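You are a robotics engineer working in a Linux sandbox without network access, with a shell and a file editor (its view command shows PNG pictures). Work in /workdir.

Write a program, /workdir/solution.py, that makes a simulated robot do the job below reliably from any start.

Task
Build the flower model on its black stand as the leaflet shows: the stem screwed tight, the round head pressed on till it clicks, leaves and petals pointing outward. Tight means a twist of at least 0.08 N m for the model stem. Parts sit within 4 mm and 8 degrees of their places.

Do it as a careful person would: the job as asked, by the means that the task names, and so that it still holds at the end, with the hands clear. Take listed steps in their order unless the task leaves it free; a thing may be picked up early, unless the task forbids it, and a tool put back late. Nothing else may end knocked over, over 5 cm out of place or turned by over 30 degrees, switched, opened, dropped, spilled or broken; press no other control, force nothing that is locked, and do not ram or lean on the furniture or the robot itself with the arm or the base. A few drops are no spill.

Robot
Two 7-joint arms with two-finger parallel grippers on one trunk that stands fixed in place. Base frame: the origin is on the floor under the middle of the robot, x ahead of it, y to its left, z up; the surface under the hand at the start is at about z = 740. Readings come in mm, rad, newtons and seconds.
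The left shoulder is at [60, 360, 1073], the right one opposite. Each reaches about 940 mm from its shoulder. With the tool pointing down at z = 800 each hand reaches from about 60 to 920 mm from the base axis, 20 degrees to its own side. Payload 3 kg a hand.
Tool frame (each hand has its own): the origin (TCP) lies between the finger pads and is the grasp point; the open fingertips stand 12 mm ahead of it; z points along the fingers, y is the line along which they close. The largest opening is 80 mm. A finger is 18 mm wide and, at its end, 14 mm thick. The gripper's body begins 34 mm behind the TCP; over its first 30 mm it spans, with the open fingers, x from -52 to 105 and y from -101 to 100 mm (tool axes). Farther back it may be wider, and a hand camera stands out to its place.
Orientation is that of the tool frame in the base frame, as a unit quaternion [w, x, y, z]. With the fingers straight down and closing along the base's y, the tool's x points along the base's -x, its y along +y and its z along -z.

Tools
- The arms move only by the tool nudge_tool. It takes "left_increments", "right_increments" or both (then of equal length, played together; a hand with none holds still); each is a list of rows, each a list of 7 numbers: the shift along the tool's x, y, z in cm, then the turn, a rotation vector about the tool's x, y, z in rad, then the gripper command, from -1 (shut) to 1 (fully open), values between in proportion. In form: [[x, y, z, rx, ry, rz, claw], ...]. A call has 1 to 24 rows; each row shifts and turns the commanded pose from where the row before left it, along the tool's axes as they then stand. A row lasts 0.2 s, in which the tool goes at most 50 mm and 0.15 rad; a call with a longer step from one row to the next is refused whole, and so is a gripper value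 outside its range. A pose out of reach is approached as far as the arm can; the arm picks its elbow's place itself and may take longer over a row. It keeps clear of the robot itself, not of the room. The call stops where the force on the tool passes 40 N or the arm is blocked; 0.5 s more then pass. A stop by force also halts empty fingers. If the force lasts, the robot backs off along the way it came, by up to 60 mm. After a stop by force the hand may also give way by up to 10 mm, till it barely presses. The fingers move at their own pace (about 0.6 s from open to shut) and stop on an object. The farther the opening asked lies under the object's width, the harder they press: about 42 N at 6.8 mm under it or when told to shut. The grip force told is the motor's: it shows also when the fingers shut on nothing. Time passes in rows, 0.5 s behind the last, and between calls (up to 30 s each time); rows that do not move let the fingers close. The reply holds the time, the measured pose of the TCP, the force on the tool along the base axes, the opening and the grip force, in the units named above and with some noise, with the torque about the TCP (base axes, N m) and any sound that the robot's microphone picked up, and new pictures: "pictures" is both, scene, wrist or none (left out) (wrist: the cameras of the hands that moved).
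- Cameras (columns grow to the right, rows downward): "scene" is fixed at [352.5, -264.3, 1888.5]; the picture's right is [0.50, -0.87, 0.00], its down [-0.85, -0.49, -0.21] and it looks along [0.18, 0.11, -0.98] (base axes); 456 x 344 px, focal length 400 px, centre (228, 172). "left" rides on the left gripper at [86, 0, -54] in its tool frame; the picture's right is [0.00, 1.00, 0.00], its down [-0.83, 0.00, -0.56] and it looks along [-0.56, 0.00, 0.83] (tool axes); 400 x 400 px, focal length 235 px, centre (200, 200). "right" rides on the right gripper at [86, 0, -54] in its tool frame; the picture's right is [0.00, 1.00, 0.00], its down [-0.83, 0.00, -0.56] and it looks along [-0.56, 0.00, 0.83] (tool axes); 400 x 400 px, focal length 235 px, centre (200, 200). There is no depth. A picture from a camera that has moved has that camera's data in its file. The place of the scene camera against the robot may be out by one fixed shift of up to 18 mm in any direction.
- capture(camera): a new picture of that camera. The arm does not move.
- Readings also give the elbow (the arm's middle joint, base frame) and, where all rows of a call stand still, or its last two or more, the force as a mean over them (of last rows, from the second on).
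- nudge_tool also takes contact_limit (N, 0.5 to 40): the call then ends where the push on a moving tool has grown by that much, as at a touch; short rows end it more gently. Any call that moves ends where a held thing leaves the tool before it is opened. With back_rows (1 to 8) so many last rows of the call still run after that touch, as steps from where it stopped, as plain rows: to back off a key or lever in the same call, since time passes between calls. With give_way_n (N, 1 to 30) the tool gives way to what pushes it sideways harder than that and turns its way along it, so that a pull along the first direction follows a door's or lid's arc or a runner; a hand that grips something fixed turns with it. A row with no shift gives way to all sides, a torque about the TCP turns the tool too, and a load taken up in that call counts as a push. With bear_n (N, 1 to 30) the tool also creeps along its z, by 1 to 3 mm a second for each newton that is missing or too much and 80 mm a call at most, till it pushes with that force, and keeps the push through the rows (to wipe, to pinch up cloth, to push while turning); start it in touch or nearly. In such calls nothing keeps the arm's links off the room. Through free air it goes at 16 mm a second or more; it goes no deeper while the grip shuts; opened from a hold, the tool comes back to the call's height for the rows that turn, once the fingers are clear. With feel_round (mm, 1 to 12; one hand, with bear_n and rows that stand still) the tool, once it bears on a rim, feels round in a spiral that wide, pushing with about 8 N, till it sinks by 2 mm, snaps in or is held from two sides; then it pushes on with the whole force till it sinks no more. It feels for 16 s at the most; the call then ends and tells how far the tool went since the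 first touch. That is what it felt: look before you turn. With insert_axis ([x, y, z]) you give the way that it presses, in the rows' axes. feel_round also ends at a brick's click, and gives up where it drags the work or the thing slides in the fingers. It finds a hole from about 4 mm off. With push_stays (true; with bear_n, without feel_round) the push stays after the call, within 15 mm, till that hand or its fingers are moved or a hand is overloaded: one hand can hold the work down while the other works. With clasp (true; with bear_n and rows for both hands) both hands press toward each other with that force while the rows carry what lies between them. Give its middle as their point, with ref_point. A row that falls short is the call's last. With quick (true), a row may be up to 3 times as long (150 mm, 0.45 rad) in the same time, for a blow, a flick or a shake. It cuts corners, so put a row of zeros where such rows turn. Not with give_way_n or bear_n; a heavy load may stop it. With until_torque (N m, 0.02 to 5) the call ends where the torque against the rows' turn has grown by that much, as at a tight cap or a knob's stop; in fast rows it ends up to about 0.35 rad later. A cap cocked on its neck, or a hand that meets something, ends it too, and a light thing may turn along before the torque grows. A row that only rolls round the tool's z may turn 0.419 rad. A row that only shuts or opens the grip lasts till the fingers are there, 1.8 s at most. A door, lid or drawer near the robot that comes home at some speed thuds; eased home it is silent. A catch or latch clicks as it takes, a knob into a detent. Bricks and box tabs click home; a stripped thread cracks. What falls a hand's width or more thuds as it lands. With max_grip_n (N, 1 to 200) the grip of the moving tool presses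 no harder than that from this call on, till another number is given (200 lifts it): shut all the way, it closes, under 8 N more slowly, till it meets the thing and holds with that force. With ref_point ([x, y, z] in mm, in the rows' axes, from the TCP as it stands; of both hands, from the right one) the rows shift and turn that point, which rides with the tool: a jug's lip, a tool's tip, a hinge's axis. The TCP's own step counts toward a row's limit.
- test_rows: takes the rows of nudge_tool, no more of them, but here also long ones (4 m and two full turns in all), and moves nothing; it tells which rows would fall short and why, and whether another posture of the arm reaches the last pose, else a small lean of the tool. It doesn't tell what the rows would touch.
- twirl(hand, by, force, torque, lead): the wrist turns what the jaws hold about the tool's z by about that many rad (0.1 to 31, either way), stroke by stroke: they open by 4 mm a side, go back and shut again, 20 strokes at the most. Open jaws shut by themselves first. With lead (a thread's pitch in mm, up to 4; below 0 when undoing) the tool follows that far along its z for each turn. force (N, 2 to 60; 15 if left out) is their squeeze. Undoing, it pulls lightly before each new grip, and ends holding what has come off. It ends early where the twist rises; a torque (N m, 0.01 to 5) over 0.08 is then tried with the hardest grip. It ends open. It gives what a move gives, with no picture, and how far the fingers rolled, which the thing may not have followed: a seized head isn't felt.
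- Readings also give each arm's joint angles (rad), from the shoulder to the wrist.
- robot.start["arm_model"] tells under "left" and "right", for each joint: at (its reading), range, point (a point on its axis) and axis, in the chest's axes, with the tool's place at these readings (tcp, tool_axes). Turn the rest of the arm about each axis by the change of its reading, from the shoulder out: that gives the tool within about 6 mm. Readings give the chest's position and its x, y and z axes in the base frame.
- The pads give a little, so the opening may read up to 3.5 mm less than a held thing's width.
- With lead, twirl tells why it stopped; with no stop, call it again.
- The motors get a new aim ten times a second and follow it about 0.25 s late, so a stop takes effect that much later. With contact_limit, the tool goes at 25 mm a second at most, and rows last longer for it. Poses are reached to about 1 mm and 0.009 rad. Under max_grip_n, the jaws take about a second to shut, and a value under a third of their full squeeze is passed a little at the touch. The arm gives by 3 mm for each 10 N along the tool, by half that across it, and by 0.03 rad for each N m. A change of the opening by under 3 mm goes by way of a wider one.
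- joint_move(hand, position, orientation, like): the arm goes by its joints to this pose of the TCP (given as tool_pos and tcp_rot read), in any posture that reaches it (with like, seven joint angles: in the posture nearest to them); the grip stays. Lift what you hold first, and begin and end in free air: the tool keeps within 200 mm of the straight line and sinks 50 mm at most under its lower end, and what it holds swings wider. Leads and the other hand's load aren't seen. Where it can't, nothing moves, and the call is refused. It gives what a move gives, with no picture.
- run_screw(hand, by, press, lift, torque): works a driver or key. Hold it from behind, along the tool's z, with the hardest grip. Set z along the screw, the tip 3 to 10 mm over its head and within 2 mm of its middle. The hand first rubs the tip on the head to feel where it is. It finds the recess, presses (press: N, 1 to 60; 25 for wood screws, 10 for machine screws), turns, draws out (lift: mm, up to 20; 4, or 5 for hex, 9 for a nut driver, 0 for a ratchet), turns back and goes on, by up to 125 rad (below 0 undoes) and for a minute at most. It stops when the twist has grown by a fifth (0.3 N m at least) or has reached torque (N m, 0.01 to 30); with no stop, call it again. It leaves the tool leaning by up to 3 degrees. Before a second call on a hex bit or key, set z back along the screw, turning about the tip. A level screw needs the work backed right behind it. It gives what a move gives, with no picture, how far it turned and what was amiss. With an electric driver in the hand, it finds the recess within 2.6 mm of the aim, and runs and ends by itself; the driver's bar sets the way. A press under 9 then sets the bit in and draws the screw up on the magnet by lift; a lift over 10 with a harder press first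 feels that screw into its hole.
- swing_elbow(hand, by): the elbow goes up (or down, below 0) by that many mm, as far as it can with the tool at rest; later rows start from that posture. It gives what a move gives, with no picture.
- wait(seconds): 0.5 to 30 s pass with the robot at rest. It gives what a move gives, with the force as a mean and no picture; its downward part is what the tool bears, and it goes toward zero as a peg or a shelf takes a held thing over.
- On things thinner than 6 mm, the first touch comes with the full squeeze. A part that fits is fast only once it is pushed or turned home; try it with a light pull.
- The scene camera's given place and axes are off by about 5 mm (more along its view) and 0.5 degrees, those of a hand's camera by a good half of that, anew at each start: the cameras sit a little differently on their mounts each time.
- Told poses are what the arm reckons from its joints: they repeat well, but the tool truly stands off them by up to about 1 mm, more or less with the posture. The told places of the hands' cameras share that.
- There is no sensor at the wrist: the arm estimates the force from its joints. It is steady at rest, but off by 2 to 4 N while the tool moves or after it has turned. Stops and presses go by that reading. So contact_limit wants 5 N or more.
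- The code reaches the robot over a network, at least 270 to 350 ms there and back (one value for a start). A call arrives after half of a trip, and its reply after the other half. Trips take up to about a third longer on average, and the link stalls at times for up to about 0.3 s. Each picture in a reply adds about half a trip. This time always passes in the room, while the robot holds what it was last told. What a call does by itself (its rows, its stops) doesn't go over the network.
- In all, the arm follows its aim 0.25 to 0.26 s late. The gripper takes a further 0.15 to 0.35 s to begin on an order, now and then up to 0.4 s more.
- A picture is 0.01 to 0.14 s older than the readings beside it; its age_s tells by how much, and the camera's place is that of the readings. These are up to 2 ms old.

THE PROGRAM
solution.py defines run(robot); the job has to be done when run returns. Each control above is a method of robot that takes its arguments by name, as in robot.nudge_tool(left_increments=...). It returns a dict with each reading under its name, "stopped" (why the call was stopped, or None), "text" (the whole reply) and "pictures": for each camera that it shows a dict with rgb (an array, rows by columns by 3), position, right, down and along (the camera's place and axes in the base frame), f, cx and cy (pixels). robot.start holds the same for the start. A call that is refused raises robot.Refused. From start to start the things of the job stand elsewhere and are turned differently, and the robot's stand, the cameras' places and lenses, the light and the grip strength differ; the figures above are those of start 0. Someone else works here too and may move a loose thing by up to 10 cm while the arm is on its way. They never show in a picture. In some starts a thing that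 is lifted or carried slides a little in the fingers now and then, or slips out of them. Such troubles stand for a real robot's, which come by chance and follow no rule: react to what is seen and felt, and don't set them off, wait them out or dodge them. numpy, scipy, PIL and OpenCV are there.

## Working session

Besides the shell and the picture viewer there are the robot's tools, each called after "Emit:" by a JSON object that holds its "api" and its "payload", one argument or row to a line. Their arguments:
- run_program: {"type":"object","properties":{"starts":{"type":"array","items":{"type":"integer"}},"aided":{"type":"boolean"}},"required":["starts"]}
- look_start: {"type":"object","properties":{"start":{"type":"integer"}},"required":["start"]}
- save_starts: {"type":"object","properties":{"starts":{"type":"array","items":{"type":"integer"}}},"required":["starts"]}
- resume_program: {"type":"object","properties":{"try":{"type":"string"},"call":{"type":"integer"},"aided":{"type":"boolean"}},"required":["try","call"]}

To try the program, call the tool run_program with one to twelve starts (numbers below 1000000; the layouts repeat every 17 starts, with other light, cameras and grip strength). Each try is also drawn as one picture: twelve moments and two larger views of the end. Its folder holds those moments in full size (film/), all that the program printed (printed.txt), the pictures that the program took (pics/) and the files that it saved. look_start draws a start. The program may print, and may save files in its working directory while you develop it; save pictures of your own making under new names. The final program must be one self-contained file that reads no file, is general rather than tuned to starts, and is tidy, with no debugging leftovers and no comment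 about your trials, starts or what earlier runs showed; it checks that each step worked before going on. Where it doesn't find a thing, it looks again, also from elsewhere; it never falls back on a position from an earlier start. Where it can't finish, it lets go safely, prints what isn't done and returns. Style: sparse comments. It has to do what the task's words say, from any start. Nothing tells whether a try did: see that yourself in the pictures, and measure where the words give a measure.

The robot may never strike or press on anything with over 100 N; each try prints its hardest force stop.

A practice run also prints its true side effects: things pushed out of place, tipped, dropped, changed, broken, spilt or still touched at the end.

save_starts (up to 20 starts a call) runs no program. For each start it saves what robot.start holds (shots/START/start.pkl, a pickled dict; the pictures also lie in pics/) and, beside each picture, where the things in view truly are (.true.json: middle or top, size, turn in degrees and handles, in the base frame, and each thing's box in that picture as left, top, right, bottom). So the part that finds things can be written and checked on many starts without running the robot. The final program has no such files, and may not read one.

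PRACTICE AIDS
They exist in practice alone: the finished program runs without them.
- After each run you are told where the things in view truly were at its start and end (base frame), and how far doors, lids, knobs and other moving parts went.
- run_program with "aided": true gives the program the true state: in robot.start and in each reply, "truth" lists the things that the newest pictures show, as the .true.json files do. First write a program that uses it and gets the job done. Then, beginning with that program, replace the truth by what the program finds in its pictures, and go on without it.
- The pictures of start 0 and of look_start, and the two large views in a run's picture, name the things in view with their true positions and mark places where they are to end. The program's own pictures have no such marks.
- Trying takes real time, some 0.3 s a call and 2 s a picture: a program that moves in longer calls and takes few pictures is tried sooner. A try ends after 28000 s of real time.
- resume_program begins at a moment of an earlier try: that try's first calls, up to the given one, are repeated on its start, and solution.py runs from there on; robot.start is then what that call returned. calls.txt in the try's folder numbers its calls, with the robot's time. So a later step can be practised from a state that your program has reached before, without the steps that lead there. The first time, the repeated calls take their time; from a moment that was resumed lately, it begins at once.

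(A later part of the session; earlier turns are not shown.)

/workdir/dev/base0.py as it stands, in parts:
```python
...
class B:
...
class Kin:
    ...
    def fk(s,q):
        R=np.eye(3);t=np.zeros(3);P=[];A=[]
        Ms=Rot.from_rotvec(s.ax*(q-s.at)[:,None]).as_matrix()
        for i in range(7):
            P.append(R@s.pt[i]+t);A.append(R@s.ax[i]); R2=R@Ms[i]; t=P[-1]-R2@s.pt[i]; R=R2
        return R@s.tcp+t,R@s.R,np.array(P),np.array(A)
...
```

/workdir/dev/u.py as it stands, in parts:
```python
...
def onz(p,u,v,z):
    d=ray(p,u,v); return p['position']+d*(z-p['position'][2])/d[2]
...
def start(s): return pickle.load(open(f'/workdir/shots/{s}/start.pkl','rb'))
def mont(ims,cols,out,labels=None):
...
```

View /workdir/tmp/a.png

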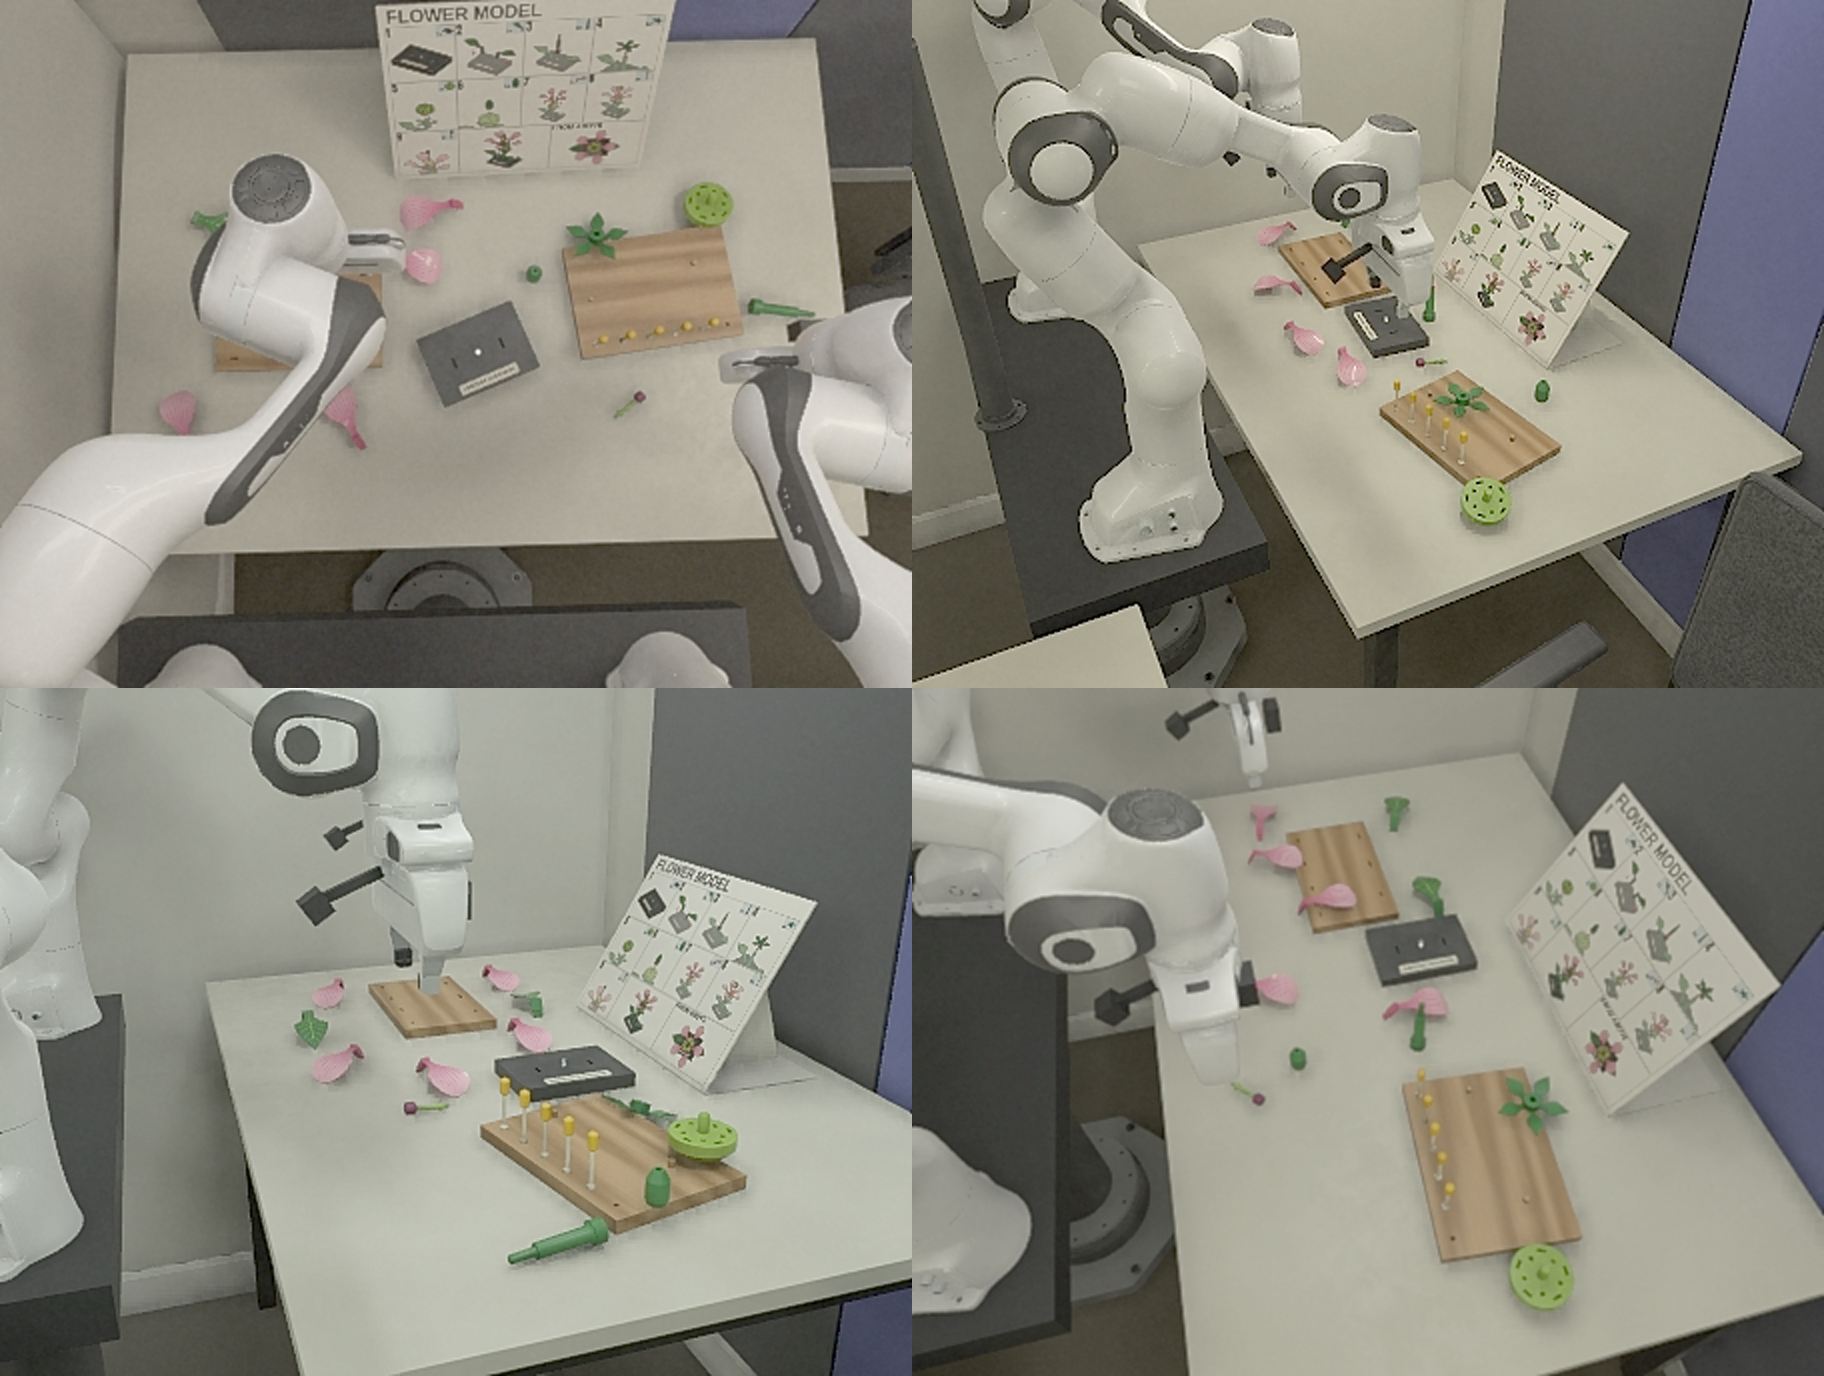

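```bash
cd /workdir; cat > tmp/a.py <<'E'
import sys; sys.path.insert(0,'dev')
from u import *
p=start(1)['pictures']['scene']; print(onz(p,234/2,580/2,0),onz(p,126/2,55/2,740),onz(p,113/2,400/2,740), onz(p,870/2,180/2,0))
p=start(12)['pictures']['scene']; print(onz(p,(950-912)/2,541/2,0),onz(p,(1139-912)/2,244/2,740),onz(p,(1357-912)/2,626/2,740))
p=start(6)['pictures']['scene']; print(onz(p,190/2,(1304-688)/2,0),onz(p,206/2,(983-688)/2,740),onz(p,123/2,(995-688)/2,740))
L=pickle.load(open('runs/004_start14/survey.pkl','rb'))
sys.path.insert(0,'.');import solution as S
K=S.Kin(start(14),'left')
for i in(14,16,19):
    l=L[i];p,R,P,A=K.fk(np.array(l[2]['left_joint angles'])); print(i,p,R[:,2],R[:,0],'elbow',P[3],A[3],'j3',P[2],'wrist',P[5],A[5],'top',p-R[:,2]*280)
p=L[19][3]; print(onz(p,399-200,399-22,740),onz(p,399-100,399-35,740))
E
python3 tmp/a.py
```

```text
[ 91.83 535.34   0.  ] [1104.83  520.46  740.  ] [502.94 515.89 740.  ] [ 1122.34 -1203.14     0.  ]
[-380.49  536.59    0.  ] [218.66 523.83 740.  ] [ 212.3 -699.   740. ]
[253.36 517.97   0.  ] [349.6  482.13 740.  ] [197.1  451.43 740.  ]
14 [703.54 349.52 915.05] [-0.13  0.14 -0.98] [ 0.67 -0.72 -0.19] elbow [ 295.88  427.57 1288.6 ] [ 0.05  0.94 -0.35] j3 [ 225.81  446.   1327.95] wrist [ 648.26  350.86 1133.09] [0.36 0.93 0.09] top [ 738.89  310.62 1190.07]
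16 [707.36 394.08 915.42] [-0.09 -0.46 -0.89] [ 0.25  0.85 -0.46] elbow [ 295.2   414.58 1292.97] [-0.16  0.98 -0.07] j3 [ 226.41  406.33 1337.66] wrist [ 645.31  460.67 1121.1 ] [-0.4   0.83 -0.39] top [ 732.05  522.06 1163.24]
19 [710.31 371.33 900.49] [-0.05 -0.55 -0.84] [-0.13 -0.83  0.55] elbow [ 298.99  420.97 1287.13] [-0.15  0.98 -0.11] j3 [ 230.75  415.55 1333.08] wrist [ 642.02  453.16 1098.61] [-0.45  0.76 -0.47] top [ 724.24  523.99 1134.8 ]
[737.31 525.59 740.  ] [628.14 523.86 740.  ]
```

```bash
cd /workdir; mkdir -p src; cat > src/a_geom.py <<'E'
"""Builds the flower model. Units: mm, rad, N; poses are 4 x 4 matrices in the base frame."""
import cv2
import numpy as np
from scipy.spatial import ConvexHull, cKDTree
from scipy.spatial.transform import Rotation

TABLE = 740.0
HANDS = ("left", "right")
OTHER = {"left": "right", "right": "left"}
UP = np.array([0.0, 0.0, 1.0])
DEG = np.pi / 180


# ---------------------------------------------------------------- geometry

def norm(v):
    return np.linalg.norm(v, axis=-1)


def unit(v):
    v = np.asarray(v, float)
    return v / np.maximum(norm(v), 1e-9)[..., None]


def wrap(angle, period=2 * np.pi):
    return (angle + period / 2) % period - period / 2


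def spin(w):
    return cv2.Rodrigues(np.array(w, float))[0]


def rotvec(R):
    return Rotation.from_matrix(R[:3, :3]).as_rotvec()


def pose(p=(0, 0, 0), R=None):
    T = np.eye(4)
    T[:3, 3] = p
    if R is not None:
        T[:3, :3] = R[:3, :3]
    return T


def shift(x=0.0, y=0.0, z=0.0):
    return pose((x, y, z))


def rx(angle):
    return pose(R=spin([angle, 0, 0]))


def ry(angle):
    return pose(R=spin([0, angle, 0]))


def rz(angle):
    return pose(R=spin([0, 0, angle]))


def inv(T):
    return pose(-T[:3, 3] @ T[:3, :3], T[:3, :3].T)


def carry(T, X):
    return np.asarray(X, float) @ T[:3, :3].T + T[:3, 3]


def twist(d):
    return pose(d[:3], spin(d[3:]))


def untwist(T):
    return np.r_[T[:3, 3], rotvec(T)]


def apart(A, B):
    return norm(A[:3, 3] - B[:3, 3]), norm(rotvec(A.T[:3, :3] @ B[:3, :3]))


def blend(A, B, t):
    return A @ twist(untwist(inv(A) @ B) * t)


def yaw_of(T):
    return np.arctan2(T[1, 0], T[0, 0])


def tilt_of(T):
    return np.arccos(np.clip(T[2, 2], -1, 1))


def align(a, b):
    """The least turn that takes direction a to b."""
    axis = np.cross(a, b)
    return pose(R=spin(unit(axis) * np.arctan2(norm(axis), np.dot(a, b))))


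def grid(*axes):
    return np.stack(np.meshgrid(*axes, indexing="ij"), -1).reshape(-1, len(axes))


class Mesh:
    """Triangles in pieces of (vertices, faces, colour), with the edges between them."""

    def __init__(self, *pieces):
        self.pieces = pieces
        first = np.cumsum([0] + [len(p[0]) for p in pieces])
        self.V = np.vstack([p[0] for p in pieces])
        self.F = np.vstack([np.array(p[1]) + n for p, n in zip(pieces, first)])
        self.piece = np.concatenate([[i] * len(p[1]) for i, p in enumerate(pieces)])
        self.colour = np.array([p[2] for p in pieces])[self.piece]
        owner = {(f[k], f[(k + 1) % 3]): i for i, f in enumerate(self.F.tolist()) for k in range(3)}
        self.E = np.array(list(owner))
        self.sides = np.array([(i, owner.get((b, a), -1)) for (a, b), i in owner.items()])
        self.middle = (self.V.min(0) + self.V.max(0)) / 2
        self.radius = norm(self.V - self.middle).max()
        self.clouds = {}

    def cloud(self, gap):
        """Points about gap apart on the surface, and their colours."""
        if gap not in self.clouds:
            rng = np.random.default_rng(0)
            tri = self.V[self.F]
            area = norm(np.cross(tri[:, 1] - tri[:, 0], tri[:, 2] - tri[:, 0]))
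            face = rng.choice(len(area), int(4 * area.sum() / gap ** 2) + 20, p=area / area.sum())
            X = np.einsum("nk,nkd->nd", rng.dirichlet([1, 1, 1], len(face)), tri[face])
            keep = np.unique(np.round(X / gap), axis=0, return_index=True)[1]
            self.clouds[gap] = X[keep], self.colour[face[keep]]
        return self.clouds[gap]


def loft(rings, colour):
    """A closed skin over rings that run anticlockwise about the way they follow each other."""
    rings = np.array(rings, float)
    m, n = rings.shape[:2]
    faces = []
    for j in range(n):
        k = (j + 1) % n
        for i in range(0, (m - 1) * n, n):
            faces += [(i + j, i + k, i + n + k), (i + j, i + n + k, i + n + j)]
        faces += [(m * n, k, j), (m * n + 1, (m - 1) * n + j, (m - 1) * n + k)]
    return np.vstack([rings.reshape(-1, 3), rings[0].mean(0), rings[-1].mean(0)]), faces, colour


def circle(r, z, n=20):
    a = np.arange(n) * 2 * np.pi / n
    r = r * (1 + (np.pi / n) ** 2 / 3)
    return np.stack([r * np.cos(a), r * np.sin(a), z + 0 * a], 1)


def oblong(x0, x1, y0, y1, z):
    return np.array([[x1, y0, z], [x1, y1, z], [x0, y1, z], [x0, y0, z]], float)


def lathe(profile, colour, n=20):
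    return loft([circle(r, z, n) for r, z in profile], colour)


def block(profile, colour):
    return loft([oblong(-x, x, -y, y, z) for x, y, z in profile], colour)


def patch(ring, colour):
    return ring, [(0, i, i + 1) for i in range(1, len(ring) - 1)], colour


def blade(stations, thickness, colour):
    """A cupped sheet; a station is the midrib's x and z, the half width and the rim's lift."""
    s = np.array(stations, float)
    rib = np.stack([s[:, 0], 0 * s[:, 0], s[:, 1]], 1)
    normal = np.cross(unit(np.gradient(rib, axis=0)), [0, 1, 0])
    across = np.array([1, 0.5, 0, -0.5, -1, -1, -0.5, 0, 0.5, 1])[:, None]
    side = np.repeat([0.5, -0.5], 5)[:, None] * thickness
    return loft([c + across * [0, w, 0] + (across ** 2 * lift + side) * n
                 for c, n, (w, lift) in zip(rib, normal, s[:, 2:])], colour)


def placed(T, piece):
    return (carry(T, piece[0]),) + piece[1:]


E
cat > src/c_vision.py <<'E'
# ---------------------------------------------------------------- fitting shapes to pictures

class Body:
    """A shape at a pose; while a hand holds it, the pose is in that hand's tool frame."""

    def __init__(self, kind, T, mesh=None, hand=None):
        self.kind, self.T, self.hand = kind, T, hand
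        self.mesh = mesh or SHAPES[kind]
        self.match = 0.0
        self.seen = 0

    def at(self, tools):
        return tools[self.hand] @ self.T if self.hand else self.T

    def middle(self):
        return carry(self.T, self.mesh.middle)


def likeness(colour, rgb):
    """How much white-balanced pixels look like a colour: about 1 on it and 0 off it."""
    log = np.log(rgb + 4)
    a, b = log[..., 0] - log[..., 1], log[..., 2] - log[..., 1]
    if colour in (BLACK, HOLE):
        return -log[..., 1] / 0.6
    if colour == WHITE:
        return log[..., 1] / 0.6
    if colour == GREEN:
        m = np.minimum(-a / 0.4, (b - 2 * a + 0.1) / 0.5)
    elif colour == LIME:
        m = np.minimum(np.minimum(-b / 0.7, (0.12 - a) / 0.28), (2 * a - b + 0.25) / 0.5)
    elif colour == PINK:
        m = np.minimum((a + b) / 0.32, a / 0.2)
    elif colour == PURPLE:
        m = np.minimum(a / 0.45, (b + 0.05) / 0.35)
    elif colour == YELLOW:
        m = np.minimum((-b - 0.35) / 0.6, (a + 0.1) / 0.3)
    elif colour == WOOD:
        m = np.minimum(np.minimum(a / 0.2, -b / 0.28), (b + 1.1) / 0.4)
    else:
        m = np.minimum(1.2 - np.hypot(a, b) / 0.35, (log[..., 1] - 3.6) / 0.7)
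    return np.clip(m, 0, 1)


class Lens:
    """What is learnt of one camera: its colour gains and how it truly sits on its mount."""

    def __init__(self):
        self.gain = np.ones(3, np.float32)
        self.T = np.eye(4)


class View:
    def __init__(self, picture, lens, tools, widths):
        self.raw, self.lens, self.tools, self.widths = picture["rgb"], lens, dict(tools), dict(widths)
        u, _, vt = np.linalg.svd(np.stack([picture[k] for k in ("right", "down", "along")], 1))
        self.told = pose(picture["position"], u @ vt)
        self.f, self.centre = picture["f"], np.array([picture["cx"], picture["cy"]]) - 0.5
        self.size = np.array(self.raw.shape[1::-1])
        self.T = np.eye(4)

    def camera(self):
        return self.told @ self.lens.T @ self.T

    def rgb(self):
        return cv2.GaussianBlur(self.raw.astype(np.float32), (0, 0), 0.55) * self.lens.gain

    def pixels(self, Xc):
        return Xc[..., :2] / np.maximum(Xc[..., 2:], 1) * self.f + self.centre

    def project(self, X):
        return self.pixels(carry(inv(self.camera()), X))

    def inside(self, uv, margin=0):
        return ((uv >= margin) & (uv <= self.size - 1 - margin)).all(-1)

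    def hands(self):
        return [Body("hand", self.tools[h] @ T, mesh) for h in HANDS for mesh, T in hand_shapes(self.widths[h])]


def sample(image, uv):
    flat = uv.reshape(-1, 2).astype(np.float32)
    rows = np.vstack([flat, np.zeros((-len(flat) % 1024 + 1024, 2), np.float32)]).reshape(-1, 1024, 2)
    out = cv2.remap(image, rows, None, cv2.INTER_LINEAR, borderMode=cv2.BORDER_REPLICATE)
    return out.reshape((-1,) + image.shape[2:])[:len(flat)].reshape(uv.shape[:-1] + image.shape[2:])


class Drawn:
    """A body as one view sees it."""

    def __init__(self, body, view):
        self.mesh = mesh = body.mesh
        self.T = inv(view.camera()) @ body.at(view.tools)
        self.X = carry(self.T, mesh.V)
        self.uv = view.pixels(self.X)
        tri, z = self.uv[mesh.F], self.X[mesh.F, 2]
        a, b = tri[:, 1] - tri[:, 0], tri[:, 2] - tri[:, 0]
        self.front = (a[:, 0] * b[:, 1] - a[:, 1] * b[:, 0] < -1e-6) & (z.min(1) > 8)
        self.faces = np.flatnonzero(self.front)
        self.tri, self.z = tri[self.front], z[self.front]
        self.low, self.high = self.tri.min(1), self.tri.max(1)

    def nearest(self, uv):
        """Depth and face of the surface at each pixel (inf and -1 off the body)."""
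        depth, face = np.full(len(uv), np.inf), np.full(len(uv), -1)
        if not len(self.faces):
            return depth, face
        near = np.flatnonzero(((uv >= self.low.min(0)) & (uv <= self.high.max(0))).all(1))
        u, v = uv[near, :1], uv[near, 1:]
        i, j = np.nonzero((u >= self.low[:, 0]) & (u <= self.high[:, 0])
                          & (v >= self.low[:, 1]) & (v <= self.high[:, 1]))
        i = near[i]
        d = self.tri[j] - uv[i, None]
        w = d[:, [2, 0, 1], 0] * d[:, [1, 2, 0], 1] - d[:, [1, 2, 0], 0] * d[:, [2, 0, 1], 1]
        hit = (w >= 0).all(1)
        i, j, w = i[hit], j[hit], w[hit]
        z = w.sum(1) / (w / self.z[j]).sum(1)
        order = np.argsort(-z)
        depth[i[order]], face[i[order]] = z[order], self.faces[j[order]]
        return depth, face

    def outline(self, view, others, gap):
        """Visible points of the contour: edge, share along it, pixel, outward normal, colour."""
        mesh = self.mesh
        edges = np.flatnonzero(self.front[mesh.sides[:, 0]] & ~np.append(self.front, False)[mesh.sides[:, 1]])
        along = self.uv[mesh.E[edges, 1]] - self.uv[mesh.E[edges, 0]]
        length = np.minimum(norm(along), 400)
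        ends = np.cumsum(length)
        at = np.arange(gap / 2, length.sum(), gap)
        k = np.searchsorted(ends, at)
        edge, t = edges[k], (1 - (ends[k] - at) / length[k])[:, None]
        X = self.X[mesh.E[edge, 0]] * (1 - t) + self.X[mesh.E[edge, 1]] * t
        uv, normal = view.pixels(X), unit(along[k, ::-1] * [-1, 1])
        own = mesh.sides[edge, 0]
        colour, n = mesh.colour[own], len(uv)
        depth, face = self.nearest(np.vstack([uv - 0.3 * normal, uv + 2 * normal]))
        flat = mesh.sides[edge, 1] < 0
        ok = view.inside(uv, 4) & (face[:n] >= 0) & (mesh.piece[face[:n]] == mesh.piece[own])
        ok &= (face[n:] < 0) | (mesh.colour[face[n:]] != colour) & (flat | (depth[n:] > X[:, 2]))
        probes = np.vstack([uv - 2 * normal, uv + 2.5 * normal])
        for other in others:
            depth, face = other.nearest(probes)
            ok &= (depth[:n] > X[:, 2] - 0.5) & (depth[n:] > X[:, 2] - 3)
            ok &= (face[n:] < 0) | (other.mesh.colour[face[n:]] != colour) | flat
        return edge[ok], t[ok], uv[ok], normal[ok], colour[ok]


def find_edges(rgb, uv, normal, colour, reach):
    """Along each normal, the offset at which the colour ends, and how plainly it does."""
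    half = int(2 * reach) + 10
    s = np.arange(-half, half + 1) * 0.5
    line = uv[:, None] + s[:, None] * normal[:, None]
    aside = (normal[:, ::-1] * [-0.7, 0.7])[:, None]
    strip = (sample(rgb, line + aside) + sample(rgb, line - aside)) / 2
    like = np.zeros(strip.shape[:2], np.float32)
    for c in np.unique(colour):
        like[colour == c] = likeness(c, strip[colour == c])
    kernel = np.float32([[1, 2, 3, 3, 2, 0, -2, -3, -3, -2, -1]]) / 11
    step = cv2.filter2D(like, -1, kernel, borderType=cv2.BORDER_REPLICATE)
    score = np.tanh(1.2 * step) * (1 - 0.5 * (s / reach) ** 2)
    k = np.argmax(np.where(abs(s) <= reach, score, -1), 1)
    row = np.arange(len(k))
    plain = np.clip(step[row, k] / 0.35 - 0.4, 0, 1)
    change = unit(strip[row, k + 4] - strip[row, k - 4])
    near = k[:, None] + np.arange(-6, 7)
    slope = np.einsum("nkc,nc->nk", strip[row[:, None], near + 1] - strip[row[:, None], near - 1], change)
    peak = 3 + np.argmax(slope[:, 3:-3], 1)
    weight = np.maximum(slope - 0.45 * slope[row, peak, None], 1e-6) * (abs(np.arange(13) - peak[:, None]) <= 3)
    return (weight * s[near]).sum(1) / weight.sum(1), plain


def spread(move, turn):
    return np.r_[np.broadcast_to(move, 3), np.broadcast_to(turn, 3) * DEG]


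def fit(free, views, others=(), reaches=(8, 5, 3, 2), wobble=0.5, lenses=()):
    """Moves bodies till their contours lie on the edges in the views.

    free maps each body to its expected error, in its own axes. Each view's pose may give by about
    wobble, and the mounts of the given lenses are adjusted too. Sets match and seen of the bodies.
    """
    errors = dict(free)
    errors.update({view: spread(wobble, 0.25 * wobble) for view in views if wobble})
    errors.update({lens: spread(3, 0.5) for lens in lenses})
    slot = {thing: slice(6 * i, 6 * i + 6) for i, thing in enumerate(errors)}
    prior = {thing: thing.T if thing in free else np.eye(4) for thing in errors}
    stiffness = 1 / np.concatenate(list(errors.values())) ** 2
    images = [view.rgb() for view in views]
    fixed = [[Drawn(b, view) for b in list(others) + view.hands() if b not in free] for view in views]
    for reach in reaches:
        found = []
        for view, rgb, around in zip(views, images, fixed):
            drawn = {body: Drawn(body, view) for body in free}
            for body, d in drawn.items():
                rest = around + [o for o in drawn.values() if o is not d]
                edge, t, uv, normal, colour = d.outline(view, rest, 2.0 if reach < 5 else 3.0)
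                if len(edge):
                    offset, plain = find_edges(rgb, uv, normal, colour, reach)
                    X = body.mesh.V[body.mesh.E[edge, 0]] * (1 - t) + body.mesh.V[body.mesh.E[edge, 1]] * t
                    found.append((body, view, X, uv + offset[:, None] * normal, normal, plain))
        for scale in (0.5, 0.35, 0.25):
            H = np.diag(stiffness)
            g = -stiffness * np.concatenate([untwist(inv(prior[thing]) @ thing.T) for thing in errors])
            tally = {body: {} for body in free}
            for body, view, X, target, normal, plain in found:
                T = inv(view.camera()) @ body.at(view.tools)
                Xc = carry(T, X)
                miss = ((target - view.pixels(Xc)) * normal).sum(1)
                pull = np.c_[normal, -(normal * Xc[:, :2]).sum(1) / Xc[:, 2]] * view.f / Xc[:, 2:]
                J = np.zeros((len(X), len(g)))
                J[:, slot[body]] = np.c_[pull @ T[:3, :3], np.cross(X, pull @ T[:3, :3])]
                for thing in (view, view.lens):
                    if thing in slot:
                        J[:, slot[thing]] = -np.c_[pull, np.cross(Xc, pull)]
                weight = plain / (1 + (miss / (scale * reach)) ** 2) ** 1.5 / (0.3 + 0.15 * reach) ** 2
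                H += J.T @ (J * weight[:, None])
                g += J.T @ (weight * miss)
                tally[body][view] = np.sum((abs(miss) < 1) & (plain > 0.3)), len(X)
            step = np.linalg.solve(H, g)
            for thing in errors:
                thing.T = thing.T @ twist(step[slot[thing]])
    covariance = np.linalg.inv(H)
    for body in free:
        good, body.seen = np.sum([(0, 0)] + list(tally[body].values()), 0)
        body.match = good / max(body.seen, 12)
        body.tally, body.error = tally[body], covariance[slot[body], slot[body]]


E
cat > dev/shapes0.py <<'E'
GREEN, LIME, PINK, PURPLE, YELLOW, WOOD, CREAM, BLACK, HOLE, WHITE, GREY = range(11)
CAMERA = pose([86.2, 0, -54.1], np.array([[0, 1, 0], [-0.8271, 0, -0.5621], [-0.5621, 0, 0.8271]]).T)
FINGER = Mesh(loft([oblong(-10.5, 10.5, 14, 26.5, -45), oblong(-10.5, 10.5, 14, 26.5, -27), oblong(-9, 9, 5, 15.5, -7), oblong(-9, 9, 5, 13, 11)], GREY),
              loft([oblong(-9, 9, 0, 8, -7.5), oblong(-9, 9, 0, 8, 11)], BLACK))
PALM = Mesh(block([(28, 98, -100), (22, 102, -50), (19, 98, -35)], GREY),
            loft([oblong(-52, -30, -17, 17, -78), oblong(-52, -30, -17, 17, -43)], BLACK),
            placed(CAMERA, block([(14, 14, -28), (14, 14, -1)], BLACK)))
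def hand_shapes(width):
    return (PALM, np.eye(4)), (FINGER, shift(y=width / 2)), (FINGER, rz(np.pi) @ shift(y=width / 2))
SHAPES={}
E
cat > dev/lib.py <<'E'
import sys; sys.path.insert(0,'/workdir/dev')
from u import *
for f in ('src/a_geom.py','src/b_shapes.py' if os.path.exists('/workdir/src/b_shapes.py') else 'dev/shapes0.py','src/c_vision.py'):
    exec(compile(open('/workdir/'+f).read(),f,'exec'))
def tools_of(r):
    return {h:pose(r[h+'_tool_pos'],Rotation.from_quat(np.roll(r[h+'_tcp_rot'],-1)).as_matrix()) for h in HANDS},{h:r[h+'_gripper_width'] for h in HANDS}
def overlay(view,bodies,others=(),size=400,centre=None,rad=None,reach=2,gam=.65,plainonly=False):
    b=bodies[0]; c=carry(b.at(view.tools),b.mesh.middle) if centre is None else centre
    Xc=carry(inv(view.camera()),c); uv=view.pixels(Xc); k=size/2/((rad or b.mesh.radius*1.05)*view.f/Xc[2])
    M=np.array([[-k,0,size/2+k*uv[0]],[0,-k,size/2+k*uv[1]]])
    im=cv2.warpAffine((255*(view.raw/255.)**gam).astype(np.uint8),M,(size,size),flags=cv2.INTER_CUBIC)
    if plainonly: return im
    D={x:Drawn(x,view) for x in list(bodies)+[o for o in others if o not in bodies]+view.hands()}
    for x in bodies:
        e,t,p,n,col=D[x].outline(view,[d for y,d in D.items() if y is not x],2.0)
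        if not len(e): continue
        off,pl=find_edges(view.rgb(),p,n,col,reach)
        for q,o,w in zip(p@M[:,:2].T+M[:,2],off,pl):
            cv2.circle(im,tuple((q*16).astype(int).tolist()),16,(0,0,255) if w<.3 else (0,255,255) if abs(o)<.5 else (255,255,0) if abs(o)<1 else (255,0,0),-1,cv2.LINE_AA,4)
    return im
E
cat > dev/shapefit.py <<'E'
from lib import *
def shapefit(makers,P,sig,insts,lenses=(),reaches=(6,4,3,2,2),wobble=.5,others=(),extra=None,freeze=False):
    """makers: kind->fn(params)->Mesh ; insts: list of (body, spread, views)"""
    views=list({v:0 for b,s,vs in insts for v in vs})
    errors={b:s for b,s,vs in insts}; errors.update({v:spread(wobble,.25*wobble) for v in views}); errors.update({l:spread(3,.5) for l in lenses})
    slot={t:slice(6*i,6*i+6) for i,t in enumerate(errors)}; n=6*len(errors)
    prior={t:(t.T if isinstance(t,Body) else np.eye(4)) for t in errors}
    kinds=sorted({b.kind for b,_,_ in insts}); P0={k:np.array(P[k],float) for k in kinds}
    for k in kinds: P[k]=np.array(P[k],float); slot[k]=slice(n,n+len(P[k])); n+=len(P[k])
    st=1/np.concatenate(list(errors.values())+[np.broadcast_to(1e-3 if freeze else sig[k],len(P[k])) for k in kinds])**2
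    for reach in reaches:
        M={k:makers[k](P[k]) for k in kinds}; Pl={k:P[k].copy() for k in kinds}
        dV={k:np.stack([(makers[k](P[k]+.01*e).V-M[k].V)/.01 if not freeze else 0*M[k].V for e in np.eye(len(P[k]))],-1) for k in kinds}
        for b,_,_ in insts: b.mesh=M[b.kind]
        found=[]
        for b,_,vs in insts:
            for v in vs:
                e,t,uv,nr,col=Drawn(b,v).outline(v,[Drawn(o,v) for o in v.hands()+list(others)+[x for x,_,_ in insts if x is not b]],1.5)
                if not len(e): continue
                off,pl=find_edges(v.rgb(),uv,nr,col,reach); E=b.mesh.E[e]
                found.append((b,v,b.mesh.V[E[:,0]]*(1-t)+b.mesh.V[E[:,1]]*t,dV[b.kind][E[:,0]]*(1-t[...,None])+dV[b.kind][E[:,1]]*t[...,None],uv+off[:,None]*nr,nr,pl))
        for sc in(.5,.35,.25):
            H=np.diag(st); g=-st*np.concatenate([untwist(inv(prior[t])@t.T) for t in errors]+[P[k]-P0[k] for k in kinds]); res={}
            for k in kinds:
                if extra and k in extra and not freeze:
                    A=extra[k]; H[slot[k],slot[k]]+=A.T@A; g[slot[k]]-=A.T@A@P[k]
            for b,v,X,dX,tg,nr,pl in found:
                X=X+dX@(P[b.kind]-Pl[b.kind]); T=inv(v.camera())@b.at(v.tools); Xc=carry(T,X)
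                miss=((tg-v.pixels(Xc))*nr).sum(1); pull=np.c_[nr,-(nr*Xc[:,:2]).sum(1)/Xc[:,2]]*v.f/Xc[:,2:]; pb=pull@T[:3,:3]
                idx=np.r_[slot[b],slot[v],slot[b.kind]]; Jc=-np.c_[pull,np.cross(Xc,pull)]
                J=np.c_[pb,np.cross(X,pb),Jc,np.einsum('nd,ndk->nk',pb,dX)]
                if v.lens in slot: idx=np.r_[idx,slot[v.lens]]; J=np.c_[J,Jc]
                w=pl/(1+(miss/(sc*reach))**2)**1.5/(.3+.15*reach)**2
                H[np.ix_(idx,idx)]+=J.T@(J*w[:,None]); g[idx]+=J.T@(w*miss); res.setdefault(b,[]).append(np.where(pl>.3,miss,9))
            d=np.linalg.solve(H,g)
            for t in errors: t.T=t.T@twist(d[slot[t]])
            for k in kinds: P[k]=P[k]+d[slot[k]]
    for b,r in res.items():
        r=np.concatenate(r); b.mesh=makers[b.kind](P[b.kind]); print(b.kind,'match %.2f rms %.2f'%((abs(r)<1).mean(),r[abs(r)<1].std()),b.T[:3,3],'yaw %.1f tilt %.1f'%(yaw_of(b.T)/DEG,tilt_of(b.T)/DEG))
def m_stand(p):
    x,y,z,lx,l0,l1,sx,sw,sl=p
    return Mesh(block([(x,y,0),(x,y,z)],BLACK),patch(oblong(-lx,lx,l0,l1,z+.1),WHITE),patch(oblong(sx-sw,sx+sw,-sl,sl,z+.05),HOLE),patch(oblong(-sx-sw,-sx+sw,-sl,sl,z+.05),HOLE))
def survey(mode='cam'):
    L=pickle.load(open('/workdir/runs/004_start14/survey.pkl','rb')); lens={h:Lens() for h in HANDS}; V=[]
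    for i,l in enumerate(L):
        h='left' if i<32 else 'right'; v=View(l[3],lens[h],*tools_of(l[2])); v.h=h; V.append(v)
        if mode=='tool': v.told=v.tools[h]@CAMERA
    for h,i in(('left',18),('right',36)):
        m=np.median(V[i].raw[20:100,20:380].reshape(-1,3),0); lens[h].gain=np.float32(130/m)
    return V,lens
E
cat > tmp/a.py <<'E'
import sys; sys.path.insert(0,'dev')
from shapefit import *
for mode in('tool','cam'):
    V,lens=survey(mode)
    P={'stand':[85,60,22,50,-54,-38,42,2.5,9.5]}
    b=Body('stand',pose([519,-47,740],rz(30*DEG)),m_stand(P['stand']))
    I=[(b,spread([2,2,.3],[.05,.05,2]),V[7:14])]
    shapefit({'stand':m_stand},P,{'stand':2},I,[lens['left']],reaches=(16,12,8),freeze=True)
    shapefit({'stand':m_stand},P,{'stand':2},I,[lens['left']],reaches=(8,6,4,3,2,2))
    print(mode,P,untwist(lens['left'].T)*[1,1,1,57,57,57])
    for v in V[7:14]: print(v.told[:3,:3]@untwist(v.T)[:3],v.told[:3,:3]@untwist(v.T)[3:]*57)
mont([overlay(v,[b],size=500,rad=75) for v in V[7:13]],3,'tmp/a.png')
E
python3 tmp/a.py
```

```text
stand match 0.95 rms 0.34 [519.91 -47.26 740.63] yaw 29.9 tilt 0.1
stand match 0.96 rms 0.21 [519.85 -47.14 741.01] yaw 30.0 tilt 0.1
tool {'stand': array([ 85.07,  59.98,  22.39,  50.38, -54.54, -38.34,  42.17,   2.4 ,   9.54])} [ 0.65 -1.11  0.04 -0.02  0.19 -0.07]
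[ 0.17 -0.63 -0.29] [-0.    0.07 -0.03]
[ 0.05 -0.18 -0.39] [ 0.11 -0.    0.08]
[-0.27 -0.13  0.54] [-0.06  0.03 -0.06]
[-0.5   0.16 -0.2 ] [ 0.06 -0.02  0.1 ]
[-0.02  0.43 -0.35] [ 0.06  0.06 -0.06]
[ 0.51  0.18 -0.11] [ 0.02  0.03 -0.07]
[ 0.06  0.17 -0.26] [0.   0.05 0.09]
stand match 0.95 rms 0.34 [519.63 -46.84 740.71] yaw 29.8 tilt 0.1
stand match 0.96 rms 0.21 [519.59 -46.73 741.15] yaw 29.9 tilt 0.2
cam {'stand': array([ 84.94,  59.89,  22.37,  50.31, -54.46, -38.28,  42.11,   2.4 ,   9.52])} [ 0.65 -1.13  0.23 -0.02  0.2  -0.08]
[ 0.26 -0.8  -0.52] [0.08 0.13 0.02]
[ 0.11 -0.3  -0.33] [ 0.09  0.01 -0.  ]
[-0.22 -0.06  0.67] [-0.06 -0.03  0.01]
[-0.65  0.19 -0.53] [ 0.03 -0.    0.07]
[-0.09  0.33 -0.24] [ 0.06  0.09 -0.05]
[0.51 0.06 0.03] [-0.    0.04 -0.02]
[ 0.09  0.58 -0.32] [-0.04  0.06  0.03]
```

View /workdir/tmp/a.png

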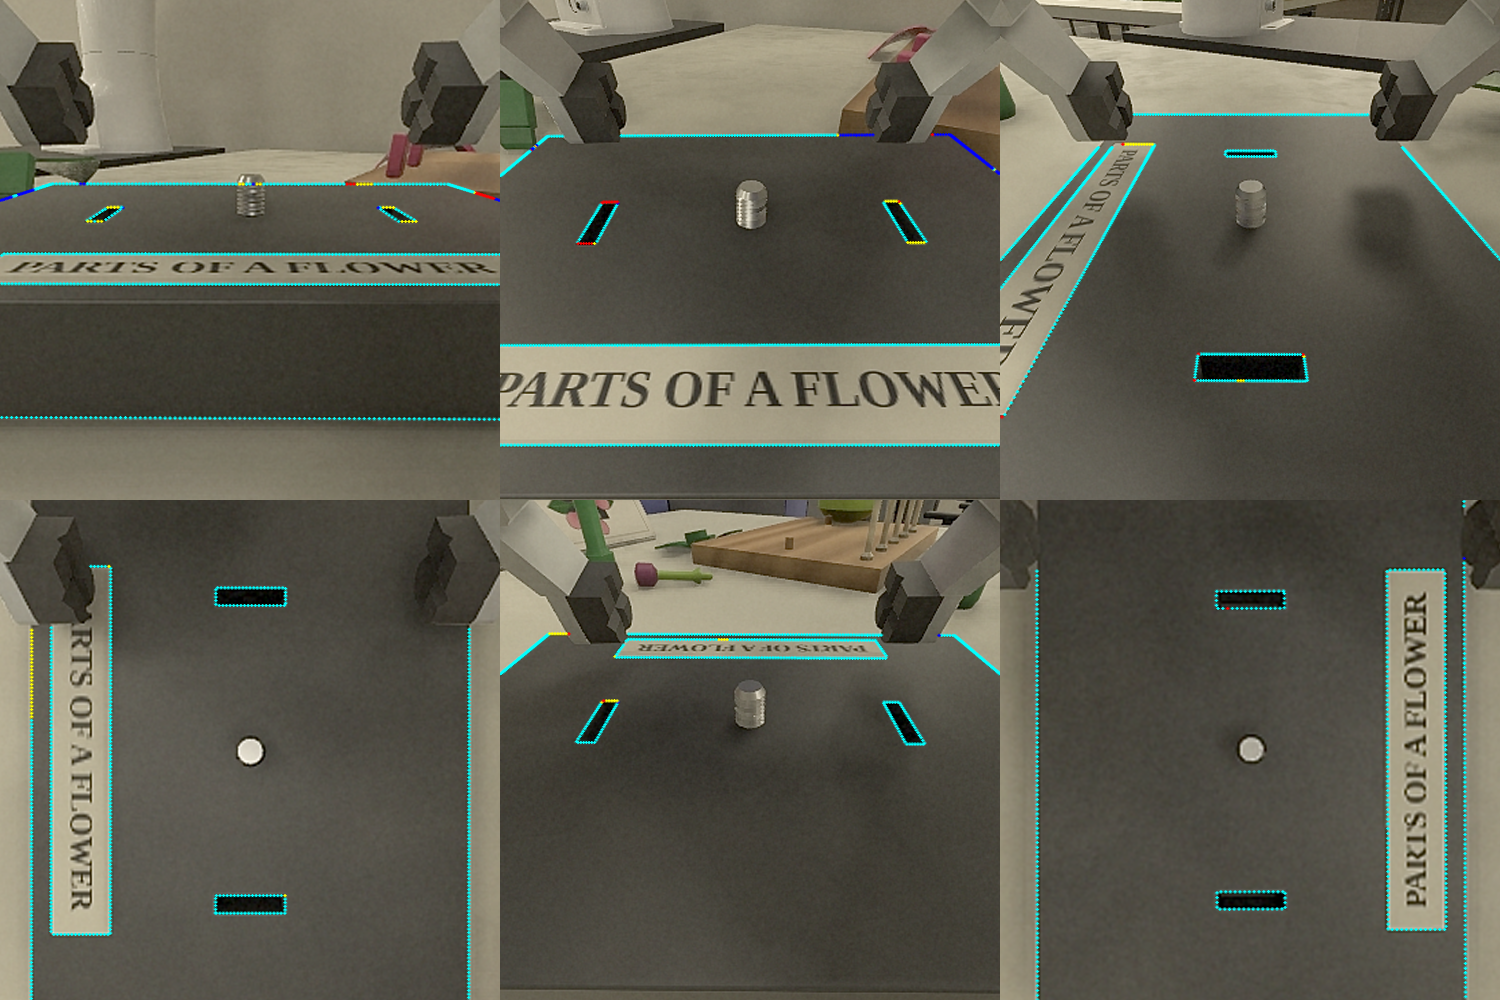

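```bash
cd /workdir; cat >> dev/shapefit.py <<'E'
def m_pod(p):
    r0,z1,r,z2,r3,h,rh=p
    return Mesh(lathe([(r0,0),(r,z1),(r,z2),(r3,h)],GREEN),patch(circle(rh,h+.05,12),HOLE))
def m_stigma(p):
    zt,rt,z1,rp,rc,zc,zs,rs,zk,rk0,zk1,rk,zk2,rk3,top=p
    return Mesh(lathe([(rt,zt),(rp,z1),(rp,0),(rc,0),(rc,zc),(rs,zs),(rs,zk)],LIME),lathe([(rk0,zk),(rk,zk1),(rk,zk2),(rk3,top)],PURPLE))
def m_stamen(p):
    rc,zc,zs,rs,zk,rk0,zk1,rk,zk2,rk3,top=p
    return Mesh(lathe([(rc,0),(rc,zc),(rs,zs),(rs,zk)],CREAM),lathe([(rk0,zk),(rk,zk1),(rk,zk2),(rk3,top)],YELLOW))
def m_stem(p):
    rf,zf,rc,zc,rs,zs,rp,zp,rt,top=p
    return Mesh(lathe([(rf,0),(rf,zf),(rc,zf),(rs,zc),(rs,zs),(rp,zs),(rp,zp),(rt,top)],GREEN))
def m_head(p):
    r,t,rd,r1,z1,r2,z2,rp,zp,rt,top,sr,sw,sl,hr,hh=p
    P=[lathe([(r2,z2),(r1,z1),(rd,-t),(r,-t),(r,0)],LIME,40),lathe([(rp,0),(rp,zp),(rt,top)],LIME)]
    for k in range(5):
        P+=[placed(rz(k*72*DEG),patch(oblong(sr-sw,sr+sw,-sl,sl,.05),HOLE)),placed(rz((k*72+36)*DEG)@shift(hr),patch(circle(hh,.05,12),HOLE))]
    return Mesh(*P)
SX=np.array([12,17,22,26,30,34,38,42,46,50,53.])
def m_sepal(p):
    r,h,rh,th,xt,wt,zt=p[:7]; s=p[7:].reshape(3,-1)
    st=np.vstack([np.c_[SX,s.T],[xt,zt,wt,0]])
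    return Mesh(lathe([(r,0),(r,h)],GREEN),patch(circle(rh,h+.05,12),HOLE),*[placed(rz(k*72*DEG),blade(st,th,GREEN)) for k in range(5)])
def smooth(n,groups,w,xs=None):
    A=[]
    for g,ww in zip(groups,w):
        for i in range(1,len(g)-1):
            r=np.zeros(n); a,b=(1,1) if xs is None else (xs[i]-xs[i-1],xs[i+1]-xs[i]); r[g[i-1]]=2*b/(a+b); r[g[i]]=-2; r[g[i+1]]=2*a/(a+b); A.append(r*ww)
    return np.array(A)
E
cat > tmp/a.py <<'E'
import sys; sys.path.insert(0,'dev')
from shapefit import *
V,lens=survey('tool')
mk=dict(pod=m_pod,stigma=m_stigma,stem=m_stem,head=m_head,sepal=m_sepal,stamen=m_stamen)
P=dict(pod=[10.5,7,13.5,28,7.5,40,3.2],stigma=[-9,1.5,-6,2.8,6,2,7,3.5,37,5,41,9,51,5,55],stem=[13.3,12,14,17,9,72,5,105,3.5,108],
 head=[40,18,38,26,-27,10,-32,7,22,5.5,24,32,2.3,6,24,3.1],stamen=[5,1.5,4,2.5,45,3,48,6,65,3,69],
 sepal=np.r_[13,16,5.5,2,55,.7,5,np.linspace(1.5,5,11),[4,4.5,7,10,11,11,9.5,7.5,5,3,1.5],np.zeros(11)])
hd=tri([(dict(position=V[i].camera()[:3,3],right=V[i].camera()[:3,0],down=V[i].camera()[:3,1],along=V[i].camera()[:3,2],f=235.2,cx=199.5,cy=199.5),*np.argwhere(likeness(LIME,V[i].rgb())>.6).mean(0)[::-1]) for i in(54,61,55,59,60,62)]);print(hd)
B=dict(pod=Body('pod',pose([477,-274,740]),1),stigma=Body('stigma',shift(687,-208,748)@rz(41*DEG)@ry(86*DEG)@shift(z=-23),1),stem=Body('stem',shift(786,-215,740),1),
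 stamen=Body('stamen',shift(545,-472,758),1))
for k,b in B.items(): b.mesh=mk[k](np.array(P[k],float))
I=[(B['pod'],spread([1,1,.5],.05),V[32:38]),(B['stigma'],spread(1,[2,2,.01]),V[38:43]),(B['stem'],spread([1,1,.5],.05),V[43:48])]
shapefit(mk,P,{k:2 for k in P},I,[lens['right']],reaches=(16,12,8),freeze=True)
best=[]
for y in range(0,72,12):
    b=Body('head',shift(hd[0],hd[1],790)@rz(y*DEG),m_head(P['head'])); fit({b:spread(4,[2,2,8])},V[54:63],reaches=(12,8,4,2),wobble=0); best.append((b.match,y,b))
B['head']=max(best,key=lambda x:x[0])[2];print([x[:2] for x in best]);best=[]
for y in (107,143):
    b=Body('sepal',shift(761,-339,742)@ry(11*DEG)@rz(y*DEG),m_sepal(P['sepal'])); fit({b:spread(4,8)},V[48:54],reaches=(20,16,12,8,4,2),wobble=0); best.append((b.match,y,b))
B['sepal']=max(best,key=lambda x:x[0])[2];print([x[:2] for x in best])
I+=[(B['head'],spread(3,3),V[54:63]),(B['sepal'],spread([2,2,.5],3),V[48:54]),(B['stamen'],spread([1,1,.5],[1,1,.01]),V[63:66]),(Body('stamen',shift(547,-428,758),1),spread([1,1,.5],[1,1,.01]),V[63:66])]
ex={'sepal':smooth(40,[7+np.arange(11),18+np.arange(11),29+np.arange(11)],[8,1,8],SX)}
shapefit(mk,P,{k:2 for k in P},I,[lens['right']],reaches=(8,6,4,3,2,2),extra=ex)
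for k in P: print(k,P[k])
print(untwist(lens['right'].T)*[1,1,1,57,57,57])
pickle.dump((P,lens['right'].T,{k:b.T for k,b in B.items()}),open('tmp/right14.pkl','wb'))
mont([overlay(V[i],[B[k]],size=400) for k,ii in dict(pod=(35,37),stigma=(39,40),stem=(43,45),sepal=(48,49,52),head=(54,55,57,62),stamen=(64,65)).items() for i in ii],5,'tmp/a.png')
E
time python3 tmp/a.py
```

```text
[ 643.21 -519.18  770.83]
pod match 0.90 rms 0.41 [ 476.52 -274.08  739.43] yaw 0.0 tilt 0.0
stigma match 0.82 rms 0.39 [ 670.04 -223.36  745.22] yaw 41.0 tilt 86.2
stem match 0.85 rms 0.38 [ 785.29 -215.46  740.05] yaw -0.0 tilt 0.0
[(np.float64(0.5562242635413367), 0), (np.float64(0.6136220966729441), 12), (np.float64(0.615819209039548), 24), (np.float64(0.6162790697674418), 36), (np.float64(0.6041601008509297), 48), (np.float64(0.39537869062901154), 60)]
[(np.float64(0.05853458862054851), 107), (np.float64(0.4018032144257154), 143)]
pod match 0.96 rms 0.28 [ 476.74 -274.11  739.94] yaw -0.0 tilt 0.0
stigma match 0.98 rms 0.29 [ 670.8  -222.56  746.12] yaw 41.0 tilt 86.0
stem match 0.97 rms 0.22 [ 785.65 -215.37  740.18] yaw -0.0 tilt 0.0
head match 0.89 rms 0.23 [ 641.44 -519.32  789.21] yaw 24.6 tilt 0.2
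sepal match 0.94 rms 0.25 [ 758.5  -334.63  744.96] yaw 142.5 tilt 11.3
stamen match 0.84 rms 0.27 [ 544.89 -471.82  758.07] yaw 0.0 tilt 0.2
stamen match 0.77 rms 0.27 [ 546.91 -427.81  758.06] yaw -0.0 tilt 0.4
pod [11.17  6.37 13.22 27.81  6.88 39.87  3.09]
stigma [-10.47   1.6   -7.86   2.95   6.03   1.46   7.51   3.4   35.34   4.29  39.25   8.79  50.1    6.33  52.02]
stem [ 13.53  13.82  13.66  18.01   8.83  77.81   4.89 105.58   3.36 107.7 ]
head [ 39.55  15.3   39.09  25.87 -25.9    9.63 -30.22   6.76  20.36   5.23  23.75  30.97   2.15   6.13  23.48   3.04]
stamen [ 4.98  3.3   5.8   2.64 46.26  3.22 49.28  6.09 65.71  2.37 68.8 ]
sepal [12.95 15.52  5.17  2.35 54.35  1.13  7.33  2.53  3.16  3.8   4.36  4.99  5.59  6.05  6.43  6.77  7.07  7.28  4.73  4.63  6.56  9.98 11.9  11.99 10.71  8.62
  5.93  3.18  1.88 -0.68 -0.17  0.36  0.81  1.21  1.4   1.36  1.16  0.88  0.51  0.18]
[-1.21  0.71  3.82 -0.32 -0.02 -0.1 ]
real	0m6.405s
user	0m6.989s
sys	0m0.330s
```

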